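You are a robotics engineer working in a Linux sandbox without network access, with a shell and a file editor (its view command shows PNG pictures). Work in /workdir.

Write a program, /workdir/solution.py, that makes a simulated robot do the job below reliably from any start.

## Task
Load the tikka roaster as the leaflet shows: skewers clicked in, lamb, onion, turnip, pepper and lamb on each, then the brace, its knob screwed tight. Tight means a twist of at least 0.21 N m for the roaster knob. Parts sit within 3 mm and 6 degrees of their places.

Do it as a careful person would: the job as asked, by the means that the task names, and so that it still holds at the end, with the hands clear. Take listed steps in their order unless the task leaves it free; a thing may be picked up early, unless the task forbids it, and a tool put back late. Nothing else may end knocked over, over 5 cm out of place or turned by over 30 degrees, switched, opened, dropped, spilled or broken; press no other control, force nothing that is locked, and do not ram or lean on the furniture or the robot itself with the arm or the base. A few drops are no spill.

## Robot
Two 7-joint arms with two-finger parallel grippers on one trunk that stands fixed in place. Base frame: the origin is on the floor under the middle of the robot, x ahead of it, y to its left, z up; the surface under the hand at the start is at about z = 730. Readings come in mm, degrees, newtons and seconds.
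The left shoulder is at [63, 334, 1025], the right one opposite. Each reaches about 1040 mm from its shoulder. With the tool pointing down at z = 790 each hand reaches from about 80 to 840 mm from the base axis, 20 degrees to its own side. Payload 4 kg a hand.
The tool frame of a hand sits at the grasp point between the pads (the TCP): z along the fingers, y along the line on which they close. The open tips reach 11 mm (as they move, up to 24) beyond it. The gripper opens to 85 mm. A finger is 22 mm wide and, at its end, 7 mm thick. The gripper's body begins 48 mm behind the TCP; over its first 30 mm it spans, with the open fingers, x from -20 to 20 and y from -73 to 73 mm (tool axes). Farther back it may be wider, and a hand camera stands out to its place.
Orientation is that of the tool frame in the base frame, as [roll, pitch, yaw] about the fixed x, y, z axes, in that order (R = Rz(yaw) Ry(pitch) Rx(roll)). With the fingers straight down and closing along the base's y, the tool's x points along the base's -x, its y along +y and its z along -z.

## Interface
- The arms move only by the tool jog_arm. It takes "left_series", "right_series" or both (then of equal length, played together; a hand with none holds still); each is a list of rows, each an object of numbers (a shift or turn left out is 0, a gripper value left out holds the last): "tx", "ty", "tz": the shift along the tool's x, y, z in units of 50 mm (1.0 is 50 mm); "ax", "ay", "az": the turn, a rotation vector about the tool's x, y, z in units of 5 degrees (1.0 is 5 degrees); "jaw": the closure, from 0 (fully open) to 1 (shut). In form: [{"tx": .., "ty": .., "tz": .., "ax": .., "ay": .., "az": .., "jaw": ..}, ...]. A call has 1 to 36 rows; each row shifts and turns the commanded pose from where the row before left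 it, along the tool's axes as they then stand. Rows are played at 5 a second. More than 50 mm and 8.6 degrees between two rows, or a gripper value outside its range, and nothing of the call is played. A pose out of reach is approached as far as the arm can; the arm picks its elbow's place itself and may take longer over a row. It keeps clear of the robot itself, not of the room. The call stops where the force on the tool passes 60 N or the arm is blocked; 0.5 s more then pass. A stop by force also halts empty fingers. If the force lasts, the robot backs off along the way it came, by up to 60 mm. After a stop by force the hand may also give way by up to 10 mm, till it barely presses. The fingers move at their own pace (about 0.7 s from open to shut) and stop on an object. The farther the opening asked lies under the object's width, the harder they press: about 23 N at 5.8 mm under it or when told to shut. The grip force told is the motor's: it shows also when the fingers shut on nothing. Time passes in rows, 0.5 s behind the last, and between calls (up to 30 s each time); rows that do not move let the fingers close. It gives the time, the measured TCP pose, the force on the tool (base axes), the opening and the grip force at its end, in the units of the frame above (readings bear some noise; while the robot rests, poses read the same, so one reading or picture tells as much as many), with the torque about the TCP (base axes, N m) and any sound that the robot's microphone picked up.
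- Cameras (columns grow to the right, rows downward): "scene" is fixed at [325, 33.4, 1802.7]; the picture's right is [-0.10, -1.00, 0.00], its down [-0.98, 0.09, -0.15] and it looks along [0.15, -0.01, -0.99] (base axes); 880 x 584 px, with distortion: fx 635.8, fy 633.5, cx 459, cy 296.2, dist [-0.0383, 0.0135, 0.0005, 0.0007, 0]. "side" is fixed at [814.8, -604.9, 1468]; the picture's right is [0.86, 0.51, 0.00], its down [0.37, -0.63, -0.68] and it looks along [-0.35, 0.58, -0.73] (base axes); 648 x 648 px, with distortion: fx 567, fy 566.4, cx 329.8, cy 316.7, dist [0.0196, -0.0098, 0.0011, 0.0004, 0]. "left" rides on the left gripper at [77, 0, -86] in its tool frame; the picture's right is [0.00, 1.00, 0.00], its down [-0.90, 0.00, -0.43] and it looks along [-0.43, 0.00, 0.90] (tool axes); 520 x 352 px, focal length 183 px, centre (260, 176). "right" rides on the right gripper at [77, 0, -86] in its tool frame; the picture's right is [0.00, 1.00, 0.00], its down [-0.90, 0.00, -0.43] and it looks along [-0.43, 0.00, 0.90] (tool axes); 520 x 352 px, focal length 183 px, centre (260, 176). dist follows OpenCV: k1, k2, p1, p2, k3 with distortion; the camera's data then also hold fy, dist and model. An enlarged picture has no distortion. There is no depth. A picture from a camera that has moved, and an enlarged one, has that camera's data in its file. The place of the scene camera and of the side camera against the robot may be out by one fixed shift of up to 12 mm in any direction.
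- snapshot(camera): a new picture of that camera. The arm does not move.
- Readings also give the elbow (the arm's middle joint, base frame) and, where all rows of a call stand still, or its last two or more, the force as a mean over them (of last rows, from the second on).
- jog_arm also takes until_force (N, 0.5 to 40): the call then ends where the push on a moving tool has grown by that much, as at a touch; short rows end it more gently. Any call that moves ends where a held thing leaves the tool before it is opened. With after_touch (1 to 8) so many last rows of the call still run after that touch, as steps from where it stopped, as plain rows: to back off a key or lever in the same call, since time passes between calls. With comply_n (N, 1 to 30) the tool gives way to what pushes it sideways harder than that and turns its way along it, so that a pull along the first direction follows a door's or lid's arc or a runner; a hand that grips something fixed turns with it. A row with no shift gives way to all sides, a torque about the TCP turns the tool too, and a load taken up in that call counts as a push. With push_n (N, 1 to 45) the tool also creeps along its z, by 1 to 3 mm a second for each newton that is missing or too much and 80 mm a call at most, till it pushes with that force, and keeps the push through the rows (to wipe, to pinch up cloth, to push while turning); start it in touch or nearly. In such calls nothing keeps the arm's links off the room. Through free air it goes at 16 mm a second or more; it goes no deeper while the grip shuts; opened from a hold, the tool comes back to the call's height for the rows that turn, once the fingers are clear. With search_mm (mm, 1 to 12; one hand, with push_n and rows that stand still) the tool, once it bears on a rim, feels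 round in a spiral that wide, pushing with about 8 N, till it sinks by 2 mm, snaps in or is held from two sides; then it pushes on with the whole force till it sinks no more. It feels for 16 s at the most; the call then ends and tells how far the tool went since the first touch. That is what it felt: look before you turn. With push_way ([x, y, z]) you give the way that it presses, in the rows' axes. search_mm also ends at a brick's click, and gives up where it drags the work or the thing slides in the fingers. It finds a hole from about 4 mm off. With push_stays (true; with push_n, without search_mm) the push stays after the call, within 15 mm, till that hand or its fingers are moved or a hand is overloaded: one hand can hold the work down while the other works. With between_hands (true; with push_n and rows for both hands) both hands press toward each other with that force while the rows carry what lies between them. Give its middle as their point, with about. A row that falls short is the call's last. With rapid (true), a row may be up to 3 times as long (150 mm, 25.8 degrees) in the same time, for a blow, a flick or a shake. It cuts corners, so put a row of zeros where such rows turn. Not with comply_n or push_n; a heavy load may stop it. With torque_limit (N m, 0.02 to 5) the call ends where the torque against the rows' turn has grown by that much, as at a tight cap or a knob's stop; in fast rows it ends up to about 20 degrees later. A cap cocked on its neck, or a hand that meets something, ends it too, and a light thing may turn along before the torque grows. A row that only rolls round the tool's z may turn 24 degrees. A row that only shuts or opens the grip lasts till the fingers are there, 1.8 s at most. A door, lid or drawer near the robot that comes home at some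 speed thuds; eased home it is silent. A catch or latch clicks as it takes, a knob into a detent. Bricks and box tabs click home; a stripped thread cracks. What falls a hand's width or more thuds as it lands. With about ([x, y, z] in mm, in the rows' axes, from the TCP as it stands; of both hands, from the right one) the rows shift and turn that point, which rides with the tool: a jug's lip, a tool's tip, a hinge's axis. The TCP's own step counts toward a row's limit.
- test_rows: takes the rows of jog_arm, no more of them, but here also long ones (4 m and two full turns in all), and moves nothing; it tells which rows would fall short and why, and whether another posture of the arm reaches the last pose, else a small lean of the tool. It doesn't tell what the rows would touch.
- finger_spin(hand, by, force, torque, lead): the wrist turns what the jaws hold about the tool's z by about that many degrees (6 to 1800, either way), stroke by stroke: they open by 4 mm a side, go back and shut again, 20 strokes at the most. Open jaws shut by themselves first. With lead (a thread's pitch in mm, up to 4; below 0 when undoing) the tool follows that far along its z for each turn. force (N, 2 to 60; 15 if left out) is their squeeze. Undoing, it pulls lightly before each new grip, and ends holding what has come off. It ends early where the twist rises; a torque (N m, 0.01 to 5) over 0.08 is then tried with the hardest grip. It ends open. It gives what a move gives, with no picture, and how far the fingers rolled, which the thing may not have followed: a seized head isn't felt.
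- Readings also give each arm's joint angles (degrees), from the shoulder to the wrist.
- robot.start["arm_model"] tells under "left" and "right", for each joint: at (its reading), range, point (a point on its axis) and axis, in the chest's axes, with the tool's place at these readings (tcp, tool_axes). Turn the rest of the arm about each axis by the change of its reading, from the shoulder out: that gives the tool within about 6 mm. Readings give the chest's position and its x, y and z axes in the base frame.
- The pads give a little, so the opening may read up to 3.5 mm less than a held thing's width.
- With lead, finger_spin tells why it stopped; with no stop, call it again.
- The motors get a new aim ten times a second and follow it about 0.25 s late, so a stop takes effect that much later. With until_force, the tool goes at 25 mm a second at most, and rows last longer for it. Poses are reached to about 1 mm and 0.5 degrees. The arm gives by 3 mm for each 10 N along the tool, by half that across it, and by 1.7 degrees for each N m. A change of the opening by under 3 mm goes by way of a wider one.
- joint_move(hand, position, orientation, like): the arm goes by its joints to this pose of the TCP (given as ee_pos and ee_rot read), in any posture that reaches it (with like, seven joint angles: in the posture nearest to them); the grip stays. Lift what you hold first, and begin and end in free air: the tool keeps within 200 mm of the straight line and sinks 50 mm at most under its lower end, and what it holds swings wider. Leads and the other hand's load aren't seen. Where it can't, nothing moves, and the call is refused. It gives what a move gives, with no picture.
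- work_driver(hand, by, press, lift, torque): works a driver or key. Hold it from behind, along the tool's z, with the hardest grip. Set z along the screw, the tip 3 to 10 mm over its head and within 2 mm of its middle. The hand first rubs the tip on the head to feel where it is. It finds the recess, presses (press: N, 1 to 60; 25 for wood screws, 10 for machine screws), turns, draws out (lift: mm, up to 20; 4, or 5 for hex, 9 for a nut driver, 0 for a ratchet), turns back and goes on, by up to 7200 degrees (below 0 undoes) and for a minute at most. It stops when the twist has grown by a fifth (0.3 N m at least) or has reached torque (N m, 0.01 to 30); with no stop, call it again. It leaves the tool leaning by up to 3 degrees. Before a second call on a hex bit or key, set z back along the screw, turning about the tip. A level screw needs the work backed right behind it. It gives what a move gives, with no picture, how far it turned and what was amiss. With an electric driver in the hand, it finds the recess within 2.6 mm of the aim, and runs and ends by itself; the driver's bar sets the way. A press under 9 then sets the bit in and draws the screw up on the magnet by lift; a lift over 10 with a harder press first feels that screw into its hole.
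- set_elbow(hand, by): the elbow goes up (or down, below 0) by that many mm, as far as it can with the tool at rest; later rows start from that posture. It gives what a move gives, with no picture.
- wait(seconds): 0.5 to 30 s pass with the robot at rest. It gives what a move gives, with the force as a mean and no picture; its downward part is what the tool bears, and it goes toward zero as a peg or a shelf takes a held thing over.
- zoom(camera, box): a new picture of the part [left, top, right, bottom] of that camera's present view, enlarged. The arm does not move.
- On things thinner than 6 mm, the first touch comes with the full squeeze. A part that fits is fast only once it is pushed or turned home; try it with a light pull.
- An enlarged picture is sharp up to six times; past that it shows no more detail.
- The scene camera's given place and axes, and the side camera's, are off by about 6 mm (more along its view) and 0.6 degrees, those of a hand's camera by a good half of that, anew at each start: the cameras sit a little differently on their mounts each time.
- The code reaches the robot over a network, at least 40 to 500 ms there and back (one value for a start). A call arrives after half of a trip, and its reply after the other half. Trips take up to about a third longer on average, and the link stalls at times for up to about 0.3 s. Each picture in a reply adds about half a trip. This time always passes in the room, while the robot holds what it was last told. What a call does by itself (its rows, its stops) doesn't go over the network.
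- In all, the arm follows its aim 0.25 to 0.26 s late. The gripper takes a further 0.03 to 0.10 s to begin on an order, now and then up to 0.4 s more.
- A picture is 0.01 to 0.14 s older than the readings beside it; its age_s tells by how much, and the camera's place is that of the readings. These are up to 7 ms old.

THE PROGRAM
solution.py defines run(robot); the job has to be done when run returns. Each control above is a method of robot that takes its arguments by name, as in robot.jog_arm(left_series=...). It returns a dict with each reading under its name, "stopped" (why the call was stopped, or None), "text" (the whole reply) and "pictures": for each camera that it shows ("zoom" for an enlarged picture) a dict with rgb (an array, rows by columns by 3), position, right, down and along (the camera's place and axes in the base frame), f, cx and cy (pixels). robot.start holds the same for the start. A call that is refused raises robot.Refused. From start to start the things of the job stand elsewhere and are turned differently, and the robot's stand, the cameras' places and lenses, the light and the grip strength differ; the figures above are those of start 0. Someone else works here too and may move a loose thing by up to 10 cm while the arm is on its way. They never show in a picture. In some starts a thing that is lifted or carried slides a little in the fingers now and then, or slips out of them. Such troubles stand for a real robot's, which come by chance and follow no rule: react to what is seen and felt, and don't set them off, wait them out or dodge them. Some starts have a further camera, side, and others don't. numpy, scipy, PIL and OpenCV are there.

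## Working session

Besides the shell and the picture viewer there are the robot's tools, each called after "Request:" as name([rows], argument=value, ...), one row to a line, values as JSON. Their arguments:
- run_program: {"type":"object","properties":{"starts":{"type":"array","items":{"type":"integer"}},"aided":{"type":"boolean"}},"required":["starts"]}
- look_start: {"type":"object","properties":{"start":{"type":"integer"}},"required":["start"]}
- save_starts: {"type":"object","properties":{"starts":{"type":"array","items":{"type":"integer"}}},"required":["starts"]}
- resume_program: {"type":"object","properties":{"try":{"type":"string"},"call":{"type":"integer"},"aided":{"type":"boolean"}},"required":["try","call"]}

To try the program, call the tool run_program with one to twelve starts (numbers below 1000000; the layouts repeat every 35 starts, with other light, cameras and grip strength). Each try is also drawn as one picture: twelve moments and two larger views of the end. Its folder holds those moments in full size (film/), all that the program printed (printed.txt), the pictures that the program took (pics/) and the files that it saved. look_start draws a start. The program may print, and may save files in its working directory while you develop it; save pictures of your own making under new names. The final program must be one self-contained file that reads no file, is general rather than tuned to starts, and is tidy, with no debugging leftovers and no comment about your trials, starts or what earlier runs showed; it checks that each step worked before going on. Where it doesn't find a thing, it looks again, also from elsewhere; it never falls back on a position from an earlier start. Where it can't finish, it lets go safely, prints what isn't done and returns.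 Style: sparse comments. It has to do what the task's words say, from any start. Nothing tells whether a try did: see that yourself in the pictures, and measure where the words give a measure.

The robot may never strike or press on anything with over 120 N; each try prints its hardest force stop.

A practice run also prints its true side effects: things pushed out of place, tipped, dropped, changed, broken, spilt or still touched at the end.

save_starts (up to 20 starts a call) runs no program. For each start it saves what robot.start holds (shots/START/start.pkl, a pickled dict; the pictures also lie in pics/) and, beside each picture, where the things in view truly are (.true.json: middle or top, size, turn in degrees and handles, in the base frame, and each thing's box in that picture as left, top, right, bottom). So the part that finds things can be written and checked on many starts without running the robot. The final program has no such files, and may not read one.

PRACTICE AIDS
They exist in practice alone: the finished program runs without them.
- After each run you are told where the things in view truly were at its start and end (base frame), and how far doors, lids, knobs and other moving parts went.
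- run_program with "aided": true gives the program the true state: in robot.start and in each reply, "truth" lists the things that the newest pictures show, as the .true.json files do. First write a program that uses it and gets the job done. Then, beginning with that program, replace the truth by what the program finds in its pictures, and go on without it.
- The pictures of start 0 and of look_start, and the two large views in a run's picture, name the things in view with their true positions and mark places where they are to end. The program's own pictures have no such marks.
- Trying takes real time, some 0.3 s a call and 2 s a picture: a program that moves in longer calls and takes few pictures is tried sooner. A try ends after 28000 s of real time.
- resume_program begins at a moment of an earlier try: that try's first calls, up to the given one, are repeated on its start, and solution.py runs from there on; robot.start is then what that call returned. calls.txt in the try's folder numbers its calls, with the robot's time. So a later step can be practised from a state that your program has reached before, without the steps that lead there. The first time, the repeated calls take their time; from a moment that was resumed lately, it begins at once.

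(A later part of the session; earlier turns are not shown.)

```bash
cd /workdir; cat src/d_parts.py
```

```text
# The parts: how each is found, measured and held

def distinct(parts):
    """The surest of the parts that were seen in each place."""
    kept = []
    for part in sorted(parts, key=lambda part: part.doubt):
        kept += [part] * (not any(part.beside(other) for other in kept))
    return kept


BLIND, OWN, BESIDE = "not at all", "with its hand's camera", "with both cameras"


class Part:
    """Something to be fitted. Its z points up once it is in place.
    A hold is a handle, a turn of the hand and a cost; tilts and margins (of the opening) map to costs.
    In the fingers it may slide across z, sink along it or pivot. For each try at fitting it, views tells how
    that is looked at and nudges by how much the aim is shifted."""

    turns, handle, focus, floors, bumps = ALL_ROUND, np.zeros(3), np.zeros(3), [TABLE], np.zeros((0, 4))
    firm, thin, clearance, off_centre, leeway, vagueness = True, False, 1.5, 0, 12, 0
    slides, sinks, pivots, play, clear, views = [0], [0], [0], 1.5, 0.45, [OWN, BLIND, BESIDE]

    def __init__(self, pose, doubt=0.0):
        self.pose, self.doubt = pose, doubt
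        self.gripped = self.held = self.origin = self.lay = None

    @property
    def holds(self):
        return [(self.handle, np.eye(3), 0)]

    @property
    def middle(self):
        return apply(self.pose, self.focus[None])[0]

    @property
    def at(self):
        return self.pose[:3, 3]

    @property
    def hulls(self):
        return box_corners(self.box[None])

    def beside(self, other):
        return norm((self.middle - other.middle)[:2]) < 24

    def fit(self, shots, spread, reaches):
        """Moves the pose onto the pictures' edges; returns the share of the outline that lies on them."""
        def model(x, shot):
            pose = nudged(self.pose, x, self.handle)
            return placed(pose, self.outline(seen_from(pose, shot)))

        x, quality = fit_outline(shots, model, np.zeros(6), spread, reaches)
        self.pose = nudged(self.pose, x, self.handle)
        return quality

    def shows(self, shot):
        """Whether the picture shows the part at its pose."""
        return type(self)(self.pose).fit([shot], [1, 1, 1, 0.5, 0.5, 0.5], [2, 1.5]) > 0.35

    def best_of(self, shots, poses, slack):
        poses = poses.reshape(-1, 4, 4)
        scores = sum(edge_score([shot], self.outline(seen_from(self.pose, shot)), poses, slack) for shot in shots)
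        self.pose = poses[scores.argmax()]

    def span(self, held):
        """The width between the fingers."""
        return self.width

    def shaken(self, tool, pivots, slides, sinks):
        """The poses of a held part that has moved so between the fingers."""
        closing = self.gripped[1, :3]
        pivoted = frame(self.handle, rotation(np.outer(pivots, closing))) @ frame(-self.handle)
        return tool @ self.gripped @ pivoted @ frame(np.outer(slides, np.cross(closing, UP)) - np.outer(sinks, UP))

    def follow(self, tool, shots):
        """Finds how a part sits in the hand; only a clear picture counts, and only a slide by more than its play."""
        self.pose = start = tool @ self.gripped
        self.best_of(shots, self.shaken(tool, *np.meshgrid(self.pivots, self.slides, self.sinks)), 0.6)
        if self.fit(shots, self.looseness, [2, 1.5, 1.2]) > self.clear:
            self.held = inverse(tool) @ self.pose if norm((self.pose - start)[:3, 3]) > self.play else self.gripped
        self.pose = tool @ self.held


class Skewer(Part):
    kind, width, radius, handle = "skewer", 4.8, 90, 98 * UP
    tilts, margins = {4: 0.15, 12: 0, 20: 0.1, 30: 0.6, 65: 1.5}, {15: 0}
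    views, leeway, nudges = [BLIND, BESIDE], 42, [0, 0, 0, 2, -2, 4, -4]
    box = np.array([[-10, -10, -26], [10, 10, ROD]])
    hulls = box_corners(np.array([[[-11, -11, -15], [11, 11, 1]], [[-3, -3, 0], [3, 3, ROD]]]))
    body = np.vstack([column(0 * UP, (ROD - 2.5) * UP, 2.5), balls(-7 * UP, 11)])

    @staticmethod
    def rod(foot, top, eye):
        return np.vstack([flanks(foot, top - 13 * UP, [2.5], 14, eye),
                          flanks(top - 11 * UP, top - 2 * UP, [2.3, 1.0], 3, eye)])

    def outline(self, eye):
        return np.vstack([circle(-1 * UP, 10, 36), self.rod(8 * UP, ROD * UP, eye)])

    def side_outline(self, eye):
        return np.vstack([self.rod(8 * UP, ROD * UP, eye), turned([[10, -13.4, 0], [3, -28.4, -13.4]], eye)])

    def follow(self, tool, shots):
        """The fingers hide a skewer from their own camera, so only the last picture, from beside, is used."""
        def rate(x, slack):
            return edge_score(shots[-1:], model, self.shaken(tool, *x.T), slack, 0.08)

        model = self.side_outline(seen_from(tool @ self.held, shots[-1]))
        moves = np.array(list(product(np.arange(-45, 45, 0.8), range(-12, 13, 3), range(-24, 25, 2))))
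        best = moves[rate(moves, 1.2).argmax()]
        best += climb(lambda x: rate(best + x, 0.5), [1, 2, 1.5])
        if rate(best, 0.5) > 0.66:
            self.held = inverse(tool) @ self.shaken(tool, *best)[0]
        self.pose = tool @ self.held

    @classmethod
    def search(cls, scene, shots, centre, reach):
        stand, score = find_stand(shots, centre, reach)
        if score < 0.5:
            return []
        scene.stand = stand
        holes = stand @ frame(np.outer([-50, 0, 50], [0, 1, 0]) + 13.7 * UP)
        wood = [np.nan_to_num(colour_share("wood", shots, grid(hole[:3, 3], 5, 1)), nan=1).mean() for hole in holes]
        return [cls(hole) for hole, share in zip(holes, wood) if share < 0.5]

    def locate(self, scene, shots):
        self.pose = frame(self.at)
        self.best_of(shots, shifted(self.pose, grid(np.zeros(3), 7, 1)), 1.5)
        self.best_of(shots, frame(self.at, rotation(grid(np.zeros(3), 5, 0.4).reshape(-1, 3))), 1.0)
        quality = self.fit(shots, [3, 3, 0.3, 1.5, 1.5, 0.01], [3, 2, 1.5, 1])
        self.origin = None if scene.roaster.holds(self.at) else self.pose
        return quality > 0.35 and self.shows(shots[-1])


def brace_plan():
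    end, hole = SOCKETS[0], [1, 1, 1, -1, -1, -1, 1]
    arm = np.vstack([line([45, 6, 0], [17, 6, 0], 10), line([17, -6, 0], [45, -6, 0], 10), circle(end, 4, 10) * hole,
                     np.delete(circle(end, 11, 24), range(10, 15), 0), circle(np.zeros(3), 16, 36)[3:10]])
    return np.vstack([circle(np.zeros(3), 4.5, 12) * hole] + [placed(frame(R=R @ spin(2, 180)), arm) for R in THIRDS])


class Brace(Part):
    kind, width, radius, handle, thin = "brace", 11.8, 75, np.array([-31.0, 0, -2]), True
    turns, tilts, margins = THIRDS, {0: 0.15, 12: 0, 24: 0.3, 40: 1}, {14: 0}
    slides, pivots, play, looseness = np.arange(-7, 8), np.arange(-16, 17, 2), 0.3, [2, 0.7, 1, 1, 3, 2]
    nudges = [0, 0, 0, 1.2, -1.2, 0, 2.5, -2.5]
    plan, box = brace_plan(), np.array([[-67, -67, -4], [67, 67, 0]])
    hulls = apply(frame(R=THIRDS)[:, None], box_corners(np.array([[[-68, -12, -4], [14, 12, 0]]])))[:, 0]
    body = np.vstack([column(-4 * UP, -1.1 * end - 4 * UP, 6) for end in SOCKETS])

    def outline(self, eye):
        return silhouette(self.plan, 4, eye)

    @classmethod
    def search(cls, scene, shots, centre, reach):
        points = grid(centre + 22.4 * UP, reach, 2)
        puck = spread_over(colour_share("wood", shots, points), disc(15))
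        pose, score = match_flat(shots, cls.plan, points, np.arange(0, 120, 4), np.minimum(2 * puck, 0.5) - 0.5)[0]
        return [cls(pose)] if score > 0.4 and scene.puck is None else []

    def locate(self, scene, shots):
        turned = self.pose @ frame(R=spin(2, np.arange(-6, 7, 3)))
        self.best_of(shots, shifted(turned[:, None, None], grid(np.zeros(3), 6, 1.5)), 1.5)
        quality = self.fit(shots, [4, 4, 2, 0.3, 0.3, 3], [3, 2, 1.5, 1])
        self.floors = [self.at[2] - 4 - self.clearance]
        return quality > 0.35 and self.shows(shots[-1])


class FallenSkewer(Skewer):
    """Its profile tells, along the axis, the half width that should show there and how much that counts."""

    thin, vagueness, focus, radius, views = True, 7, 55 * UP, 100, [BESIDE]
    margins, floors = {15: 0, 8: 0.7}, [TABLE, TABLE + DISH, BOARD]
    turns, tilts = spin(2, np.arange(0, 360, 10)), {-60: 2, -45: 1.5, 30: 0.6, 45: 0.3, 55: 0, 65: 0, 78: 0.5, 90: 1}
    holds = [(height * UP, np.eye(3), cost) for height, cost in ((45, 0), (30, 0.3), (70, 0.2), (95, 0.5), (115, 1))]
    profile = np.array([(z, 2.5, 1) for z in range(8, 122, 8)] + [(z, 1.5, np.sign(ROD - z)) for z in range(124, 146, 4)]
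                       + [(z, 10, 1.5) for z in (-2, -5, -8, -11)] + [(z, 3, np.sign(z + 30)) for z in (-22, -36)])
    outline = Skewer.side_outline

    @classmethod
    def likeness(cls, shots, poses):
        (z, half, weight), along = cls.profile.T, poses[..., None, :3, 2]
        values = np.array([ridge(shot, apply(poses, np.outer(z, UP)), along, half) for shot in shots])
        score = np.nansum(values, 0) / np.maximum(np.isfinite(values).sum(0), 1.3) @ weight / over(weight, 0).sum()
        height = poses[..., 2, 3] - TABLE
        return score * ((height > 5) & (height < 70) & (height + ROD * poses[..., 2, 2] > -8))

    @classmethod
    def search(cls, scene, shots, centre, reach):
        ends = bars_in_space(shots)
        ends = ends[(np.abs(ends.mean(1) - centre)[:, :2] < reach).all(1)]
        along = unit(ends[:, 1:] - ends[:, :1])
        seen = [ridge(shot, np.linspace(ends[:, 0], ends[:, 1], 5, axis=1), along, 2.5) for shot in shots]
        ends = ends[np.argsort(-np.nan_to_num(np.nanmean(seen, (0, 2))))[:80]]
        ends = np.r_[ends, ends[:, ::-1]]
        poses = aimed(ends.mean(1), ends[:, 1] - ends[:, 0])[:, None] @ frame(np.outer(np.arange(-130, 0, 4), UP))
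        scores = cls.likeness(shots, poses)
        poses = poses[np.arange(len(poses)), scores.argmax(1)]
        found = [cls(aimed(at[:3], at[3:])) for at, _ in
                 peaks(scores.max(1), np.c_[poses[:, :3, 3], poses[:, :3, 2]], 0.25, 15)[:8]]
        found = distinct(part for part in found if part.settle(showing(shots, part.middle, 2)))
        return [Skewer(part.pose, part.doubt) if lean(part.pose) < 7 else part
                for part in found if part.doubt < found[0].doubt + 0.3]

    def settle(self, shots, most_doubt=0.9):
        """Moves the pose onto the bar and then onto its edges; returns whether rod and collar show well enough."""
        def poses(x):
            return nudged(self.pose, x, self.focus)

        def rate(x, slack, part=slice(None)):
            return np.mean([edge_score([shot], self.outline(seen_from(self.pose, shot))[part], poses(x), slack, 0.06)
                            for shot in shots], 0)

        if len(shots) < 2:
            return False
        self.pose = poses(climb(lambda x: self.likeness(shots, poses(x)), [3, 3, 4, 3, 3, 0]))
        for slack in (1.0, 0.45):
            self.pose = poses(climb(lambda x: rate(x, slack), slack * np.array([2, 2, 4, 2, 2, 0])))
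        rod, collar = (rate(np.zeros(6), 0.45, part) for part in (slice(34), slice(34, None)))
        self.doubt = 2.75 - rod - collar - self.likeness(shots, self.pose) / 2
        return self.doubt < most_doubt

    def locate(self, scene, shots):
        for shot in shots:
            scene.mask(shot)
        found = [part for part in self.search(scene, shots, self.middle, 100) if part.beside(self)]
        if self.settle(shots, 1.4):
            found.append(self)
        if found:
            self.pose = min(found, key=lambda part: part.doubt).pose
            self.bumps = surroundings(scene, shots, self)
        return bool(found)


class FallenBrace(Brace):
    vagueness, play, clear, pivots = 7, 0.5, 0.5, np.arange(-16, 16, 0.5)
    tilts, margins, floors = {-20: 1, **Brace.tilts, 55: 1.5}, {14: 0, 8: 0.7}, TABLE + np.arange(0, 25, 4.5)
    rises = np.array(list(product(range(-16, 33, 4), repeat=3)))

    @classmethod
    def match(cls, shot, shots, points, turns):
        """Matches the outline flat in one picture, then sets each arm at the height on which all pictures agree."""
        steel = np.vstack(-np.linspace(0.2, 0.8, 7)[:, None, None] * SOCKETS)
        for pose, score in match_flat([shot], cls.plan, points, turns)[:2]:
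            views = [view for view in shots if np.isfinite(view.colours(apply(pose, cls.plan[:, :3]))).mean() > 0.5]
            if score > 0.3 and len(views) > 1:
                part = cls(pose)
                ends = shot.on_level(shot.project(apply(pose, SOCKETS)), pose[2, 3] + cls.rises[..., None])
                part.best_of(views, rigid(SOCKETS, ends), 1.5)
                part.doubt = 1.5 * (1 - part.fit(views, [3] * 6, [3, 2, 1.5]))
                part.doubt += np.nanmean(colour_share("board", views, apply(part.pose, steel)))
                if part.doubt < 0.9 and part.at[2] > TABLE - 8:
                    yield part

    @classmethod
    def search(cls, scene, shots, centre, reach):
        found = []
        for shot, level in product(shots, (12, STUD)):
            points = grid(centre + level * UP, reach, 2)
            rows, columns = np.nonzero(np.isfinite(views_of([shot], points, 1.3)[0, ..., 0]))
            if len(rows) > 3000:
                found += cls.match(shot, shots, points[min(rows):max(rows), min(columns):max(columns)], range(0, 120, 4))
        return distinct(found)

    def locate(self, scene, shots):
        turns = bearing(self.pose[:3, 0]) + np.arange(-14, 15, 1)
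        found = [part for part in self.match(shots[-1], shots, grid(self.at, 100, 1.25), turns) if part.beside(self)]
        fits = [(part.fit(shots, [3] * 6, [3, 2, 1.5, 1]), part.pose) for part in [self, *found]]
        quality, self.pose = max(fits, key=lambda fit: fit[0])
        self.bumps = surroundings(scene, shots, self)
        return quality > 0.35 and self.shows(shots[-1])


class Knob(Part):
    """A fluted head on a hub; on a flat floor it stands on either end or on its rim, or leans on rim and hub."""

    kind, width, radius, handle, off_centre, vagueness = "knob", 31.4, 35, 3 * UP, 4.5, 2
    tilts = {0: 0, 12: 0, 25: 0.2, 40: 0.5, 52: 0.9, 65: 1.5, -52: 2.5, -125: 2, -135: 2, 145: 2.5, 90: 4, 180: 5}
    margins, nudges = {18: 0, 9: 0.5}, [0, 0, 0, 1.5, -1.5]
    slides, pivots, looseness = np.arange(-7, 7, 0.5), np.arange(-16, 17, 4), [2, 0.5, 2, 0.1, 3, 0.01]
    shape, box, body = [[15.2, -2, 10], [8.7, -10, -2]], np.array([[-12, -12, -8], [12, 12, 10]]), balls(0 * UP, 17)
    hulls = np.vstack([circle(z * UP, radius + 0.6, 24)[:, :3] for radius, *ends in shape for z in ends])[None]
    rests, earlier = [0, 38, 90, 180], []
    lies = np.array([spin(2, heading) @ spin(1, tilt) for tilt in (*rests, 19, 55, 72, 108, 126, 144, 162)
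                     for heading in np.arange(0, 360, (10 if tilt == 90 else 18) / max(np.sin(np.radians(tilt)), 0.05))])

    def outline(self, eye):
        bore = circle(-10 * UP, 4.3, 12, -1) * (1 if eye[2] < -0.4 * norm(eye) else np.nan)
        return np.vstack([turned(self.shape, eye), bore])

    @classmethod
    def search(cls, scene, shots, centre, reach):
        """Dark spots on the counter; failing those, spots in the dish with edges that run all ways."""
        points = grid(centre + 14 * UP, reach, 2)
        light = np.nanmean(views_of(shots, points, 1.3), (0, -1))
        light = np.where(np.isfinite(light), mean_over(light, disc(4), 0.1), np.nan)
        ring = [np.roll(light, at, (0, 1)) for at in circle(np.zeros(3), 14, 8)[:, :2].round().astype(int)]
        contrast = np.sort(np.nan_to_num(ring - light), 0)[3]
        dark = np.minimum(contrast, 1) * spread_over(colour_share("black", shots, points, 1.3), disc(7))
        dark[norm(points - scene.roaster.at, axis=-1) < 108] = 0

        dish, texture = grid(scene.roaster.at + 18 * UP, 100, 1), []
        for shot in shots:
            edges = np.where(coloured("black", views_of([shot], dish, 1)[0]), flat_edges(shot, dish), np.nan)
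            strength, *direction = (spread_over(part, disc(14)) for part in (np.abs(edges), edges.real, edges.imag))
            texture.append(np.where(np.isfinite(edges), strength - np.hypot(*direction), np.nan))
        texture = np.nansum(texture, 0) / np.maximum(np.isfinite(texture).sum(0), 2)
        texture[norm(dish - scene.roaster.at, axis=-1) > 86] = 0

        knobs = []
        for at, score in peaks(dark, points, 0.4, 40)[:3] + peaks(texture, dish, 0.3, 30)[:3]:
            knob, views = cls(frame(at)), showing(shots, at)
            if knob.locate(scene, views) and knob.doubt < (0.45 if len(views) < 2 else 0.6):
                knobs.append(knob)
            elif score > 0.8:
                knobs.append(cls(frame(at), 0.5))
            if knobs and score > 0.8:
                break
        return knobs

    def likeness(self, shots, poses, slack):
        """Rates poses that are turned alike by the silhouette and, where that faces the eye, by the dark bore."""
        scores = []
        for shot in shots:
            eye = seen_from(poses[len(poses) // 2], shot)
            light = shot.colours(apply(poses, np.vstack([-10 * UP, circle(-10 * UP, 6.6, 8)[:, :3]]))).mean(-1)
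            bore = np.nan_to_num(np.tanh((np.sort(light[:, 1:])[:, 1] - light[:, 0]) / 0.2) - 0.3)
            rim = edge_score([shot], turned(self.shape, eye), poses, slack)
            scores.append(rim + 0.3 * (eye[2] < -0.4 * norm(eye)) * bore)
        return np.mean(scores, 0)

    def locate(self, scene, shots):
        if not shots:
            return False
        in_dish = scene.roaster.holds(self.at)
        if in_dish:  # black on black: every view is needed
            for shot in shots:
                scene.mask(shot)
            self.earlier = shots = list(dict.fromkeys(self.earlier + shots))
        board = np.nanmean(colour_share("board", shots, circle(np.r_[self.at[:2], BOARD], 26, 36)[:, :3]))
        self.floors = [TABLE + DISH] if in_dish else [TABLE] * int(not board > 0.7) + [BOARD] * int(board > 0.3)
        spots = (grid(self.at * [1, 1, 0], 10, 2)[..., None, :] + np.outer(self.floors, UP)).reshape(-1, 3)
        found, propped = [], len(scene.missed(self)) % 2
        for R in self.lies:
            resting = lean(R).round() in self.rests
            if resting or propped:
                poses = frame(spots - (self.hulls @ R[2]).min() * UP, R)
                poses = shifted(poses[self.likeness(shots, poses, 1.2).argmax()], grid(0 * UP, 1.5, 0.75).reshape(-1, 3))
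                scores = self.likeness(shots, poses, 0.5) + 0.03 * resting + 0.02 * (lean(R) < 1)
                found.append((scores.max(), poses[scores.argmax()]))
        score, self.pose = max(found, key=lambda pair: pair[0])
        quality = self.fit(shots, [2, 2, 1] + [8 if propped or 30 < lean(self.pose) < 45 else 0.01] * 2 + [0.01], [2, 1.5])
        self.doubt = 1 - min(score, quality)
        return score > 0.55 and quality > 0.4 and (in_dish or self.shows(shots[-1]))

    def shows(self, shot):
        return np.nanmean(colour_share("black", [shot], grid(self.at, 7, 1))) > 0.7


class Piece(Part):
    """Food: a box with round corners and edges, pierced along z."""

    firm, radius, off_centre, margins = False, 45, 6, {16: 0, 8: 0.5}
    turns = np.array([spin(0, flip) @ spin(2, turn) for flip in (0, 180) for turn in range(0, 360, 90)])
    tilts = {-30: 1.8, -15: 1.2, 0: 0.3, 12: 0.1, 22: 0, 30: 0, 40: 0.2, 50: 0.5, 60: 0.8, 70: 1.1, 90: 1.5}
    holds = [(np.zeros(3), spin(2, skew), (skew != 0) * (1.5 + abs(skew) / 60)) for skew in (0, -15, 15, -30, 30, 45)]
    holds.append((np.zeros(3), spin(0, 90), 1))
    slides, looseness = np.arange(-9, 9, 0.5), [1, 1, 0.5, 2, 2, 3]
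    views, nudges = [OWN, BLIND, OWN], [0, 0, 2.5, -2.5]

    def __init__(self, pose, doubt=0.0):
        super().__init__(pose, doubt)
        half = np.array([self.width + 2, self.width + 2, self.height]) / 2
        self.box = np.array([-half, half])
        self.body = balls(grid(np.zeros(3), half[0] - half[2], half[0] - half[2]), half[2])

    @classmethod
    def search(cls, scene, shots, centre, reach):
        points = grid(centre + 14 * UP, reach, 2)
        share = colour_share(cls.kind, shots, points, 1.3)
        found = []
        for at, score in peaks(mean_over(share, disc(8)) - mean_over(share, disc(17, 13)), points, 0.3, 30):
            piece = cls(frame(at))
            miss = piece.measure(showing(shots, at))
            piece.pose[:3, 3], piece.doubt = at, 1 - score + miss / 4
            if piece.doubt < 1.4:
                piece.settle(scene, shots)
                found.append(piece)
        return found

    def own(self, view, away):
        return coloured(self.kind, view)

    def signs(self, shot):
        """The planes from the eye that graze the piece, as normals, and the ray to its hole if one shows."""
        scale, uv = shot.scale(self.at), shot.project(self.at)
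        cells = grid(np.zeros(3), 40, 0.5)[..., :2]
        view = sample(shot.log, uv + cells * scale)
        away = norm(cells, axis=-1)
        mask = (spread_over(self.own(view, away) & (away < 34), disc(5)) > 0.45).astype(np.uint8)
        labels = cv2.connectedComponents(mask)[1]
        votes = np.bincount(labels[(away < 15) & (mask > 0)], minlength=2)
        if votes.max() < 400:
            return np.zeros((0, 3)), None
        hull = cv2.convexHull(np.argwhere(np.isin(labels, np.flatnonzero(votes > 150)))[:, ::-1].astype(np.int32))
        corners = hull[:, 0, ::-1]
        outward = spin(2, np.arange(0, 360, 12))[:, :2, 0]
        extreme = corners[(corners @ outward.T).argmax(0)]
        at = uv + (cells[tuple(extreme.T)] + 0.25 * outward) * scale
        clear = np.isfinite(sample(shot.log, at + 2.5 * scale * outward)[:, 0])
        normals = unit(np.cross(shot.rays(at + outward[:, ::-1] * [-1, 1]), shot.rays(at)))

        inside = cv2.fillConvexPoly(np.zeros(mask.shape, np.uint8), hull, 1)
        light = np.where(inside, view[..., 1 if self.kind == "pepper" else 0], np.nan)
        dark = mean_over(light, disc(15, 10), 0.1) - spread_over(light, disc(6))
        dark[spread_over(inside, disc(13)) < 0.93] = 0
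        peak = np.unravel_index(dark.argmax(), dark.shape)
        return normals[clear], shot.rays(uv + cells[peak] * scale) if dark[peak] > 0.25 else None

    def extent(self, directions):
        """How far the piece reaches in these directions of its own frame."""
        half_width, half_height, corners = self.shape
        across = half_width * norm(directions[..., :2], corners, axis=-1)
        return (across ** 1.25 + np.abs(half_height * directions[..., 2]) ** 1.25) ** 0.8

    def span(self, held):
        return self.width + 2 * (self.extent(held[..., 1, :3]) - self.shape[0])

    def outline(self, eye):
        toward = unit(eye)
        around = rotation(np.outer(np.linspace(0, 360, 49), toward)) @ unit(np.cross(toward, [0.3, 1, 0]))
        normals = unit(around + np.outer(self.extent(around), toward) / norm(eye))[:, None]
        rim = (self.extent(normals + 0.02 * np.eye(3)) - self.extent(normals - 0.02 * np.eye(3))) / 0.04
        length = np.r_[0, np.cumsum(norm(np.cross(np.diff(rim, axis=0), toward), axis=1))]
        rim = np.transpose([np.interp(np.linspace(0, length[-1], 49), length, values) for values in rim.T])
        edge = outline((rim[1:] + rim[:-1]) / 2, unit(np.diff(rim, axis=0)))
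        return np.vstack([edge, circle((self.height / 2 - 2.5) * UP, 3.6, 12)])

    def measure(self, shots):
        """Fits the pose to the outlines and the hole; returns how far the outlines miss it, in mm."""
        signs = [(shot.eye, *self.signs(shot)) for shot in shots]
        signs = [sign for sign in signs if len(sign[1]) >= 12]
        if not signs:
            return np.inf
        normals = np.vstack([planes for _, planes, _ in signs])
        offsets = np.concatenate([planes @ eye for eye, planes, _ in signs])

        def misses(R, centre):
            found = [centre @ normals.T + self.extent(normals @ R) - offsets]
            for eye, _, hole in signs:
                facing = (R[..., 2] * unit(eye - centre)).sum(-1, keepdims=True)
                if hole is None:
                    found += [6 * over(np.abs(facing), 0.5)] * 2
                else:
                    mouth = np.sign(facing) * np.clip((np.sqrt(over(1, facing ** 2)) - 0.08) / 0.22, 0, 1)
                    found += [np.cross(hole, centre + mouth * (self.height / 2 - 2) * R[..., 2] - eye)] * 2
            return np.concatenate(found, -1)

        turns = np.concatenate([spin(2, heading) @ spin(1, tilt) @ spin(2, np.arange(0, 90, 10) - heading)
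                                for tilt in range(0, 91, 15) for heading in range(0, 360, 15)])
        weak, usual = np.diag([0.01, 0.01, 0.3]), np.r_[self.at[:2], TABLE + 14]
        centres = (offsets - self.extent(normals @ turns)) @ normals + usual @ weak
        centres = centres @ inverse(normals.T @ normals + weak)
        best = np.log1p(misses(turns, centres) ** 2).sum(-1).argmin()
        fit = least_squares(lambda x: np.r_[misses(rotation(x[3:]) @ turns[best], x[:3]), (x[:3] - usual) / [40, 40, 14]],
                            np.r_[centres[best], 0, 0, 0], loss="cauchy", f_scale=0.8, x_scale=[1, 1, 1, 4, 4, 4])
        R = rotation(fit.x[3:]) @ turns[best]
        self.pose = frame(fit.x[:3], R if R[2, 2] > 0 else R @ spin(0, 180))
        return np.percentile(np.abs(fit.fun[:len(normals)]), 75)

    def settle(self, scene, shots):
        """Sets the piece square on what it lies on, unless it leans on something."""
        foot = np.r_[self.at[:2], BOARD - 4]
        ring = np.vstack([circle(foot, radius, 48)[:, :3] for radius in (29, 34)])
        other = max(1 - np.nanmean(colour_share(self.kind, shots, ring)), 0.1)
        bare, board = (np.nanmean(colour_share(name, shots, ring)) / other for name in ("bare", "board"))
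        even = max(bare, board) > 0.95
        nearest = np.abs(self.pose[2, :3]).argmax()
        upward = self.pose[:3, nearest] * np.sign(self.pose[2, nearest])
        askew = np.degrees(np.arccos(min(upward[2], 1)))
        level = self.at[2] - (self.height if nearest == 2 else self.width + 1) / 2
        floor = BOARD if (board > bare if even else level > BOARD - 4 and board > 0.15) else TABLE
        self.floors = [TABLE, BOARD]
        if scene.roaster.holds(self.at):
            floor, even, self.floors = TABLE + DISH, False, [TABLE + DISH]
        if even or askew < 17 and abs(level - floor) < 4.5 or askew < 25 and floor == BOARD and level > BOARD - 0.5:
            R = rotation(askew * unit(np.cross(upward, UP))) @ self.pose[:3, :3]
            self.pose = frame(self.at + (floor - level) * UP, R)
            self.floors = [other for other in self.floors if other >= floor]

    def shows(self, shot):
        ring = np.vstack([circle((self.height / 2 - 1) * UP, radius, 24)[:, :3] for radius in (13, 15)])
        return np.nanmean(colour_share(self.kind, [shot], apply(self.pose, ring))) > 0.45

    def locate(self, scene, shots):
        seen = self.at
        for shot in shots:
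            scene.mask(shot)
        if len(self.signs(shots[-1])[0]) < 12 or self.measure(shots) > 1.5 or norm(self.at - seen) > 30:
            return False
        self.settle(scene, shots)
        self.bumps = surroundings(scene, shots, self)
        return True


class Lamb(Piece):
    kind, width, height, shape, pinch = "lamb", 33.0, 26.0, (16.8, 13.4, 1.49), 4.5

    def own(self, view, away):
        """Its sheen can have the red board's colour, which counts only where no board is near."""
        if coloured("board", view)[away > 28].mean() > 0.02:
            return coloured("lamb", view)
        return view[..., 0] - view[..., 1] > 0.32


class Onion(Piece):
    kind, width, height, shape, pinch = "onion", 34.0, 16.0, (17.4, 8.3, 1.27), 2.9


class Turnip(Piece):
    kind, width, height, shape, pinch = "turnip", 30.3, 21.0, (15.6, 10.8, 1.22), 3.0


class Pepper(Piece):
    kind, width, height, shape, pinch = "pepper", 35.0, 15.0, (17.7, 7.8, 1.33), 3.8


FOODS = [Lamb, Onion, Turnip, Pepper]
LAYERS = [*FOODS, Lamb]
FALLEN = {Skewer: FallenSkewer, Brace: FallenBrace}


def surroundings(scene, shots, part):
    """Balls for the boards and for whatever else stands round a part, from their colours."""
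    points = grid(np.r_[part.middle[:2], BOARD - 3], part.radius + 45, 2)
    bare, board = (colour_share(name, shots, points) for name in ("bare", "board"))
    food = spread_over(sum(colour_share(kind.kind, shots, points) for kind in FOODS) > 0.6, disc(5)) > 0.6
    free = (spread_over(food, disc(4)) > 0.02) | np.isnan(bare)
    core = (spread_over((board > 0) | free, disc(7)) > 0.93) & (spread_over(board > 0, disc(7)) > 0.3)
    flat = spread_over(core, disc(8)) > 0.01
    other = spread_over((bare == 0) & ~flat & ~free, disc(1.5)) > 0.85
    near = (norm(points - part.middle, axis=-1) < part.radius + 30) & (norm(points - scene.roaster.at, axis=-1) > 104)
    near &= (np.indices(flat.shape) % 2 == 0).all(0)
    return np.vstack([balls(points[near & flat & (board > 0.6)], 3)]
                     + [balls(points[near & other] + height * UP, 3) for height in (3, 15, 27)])
```

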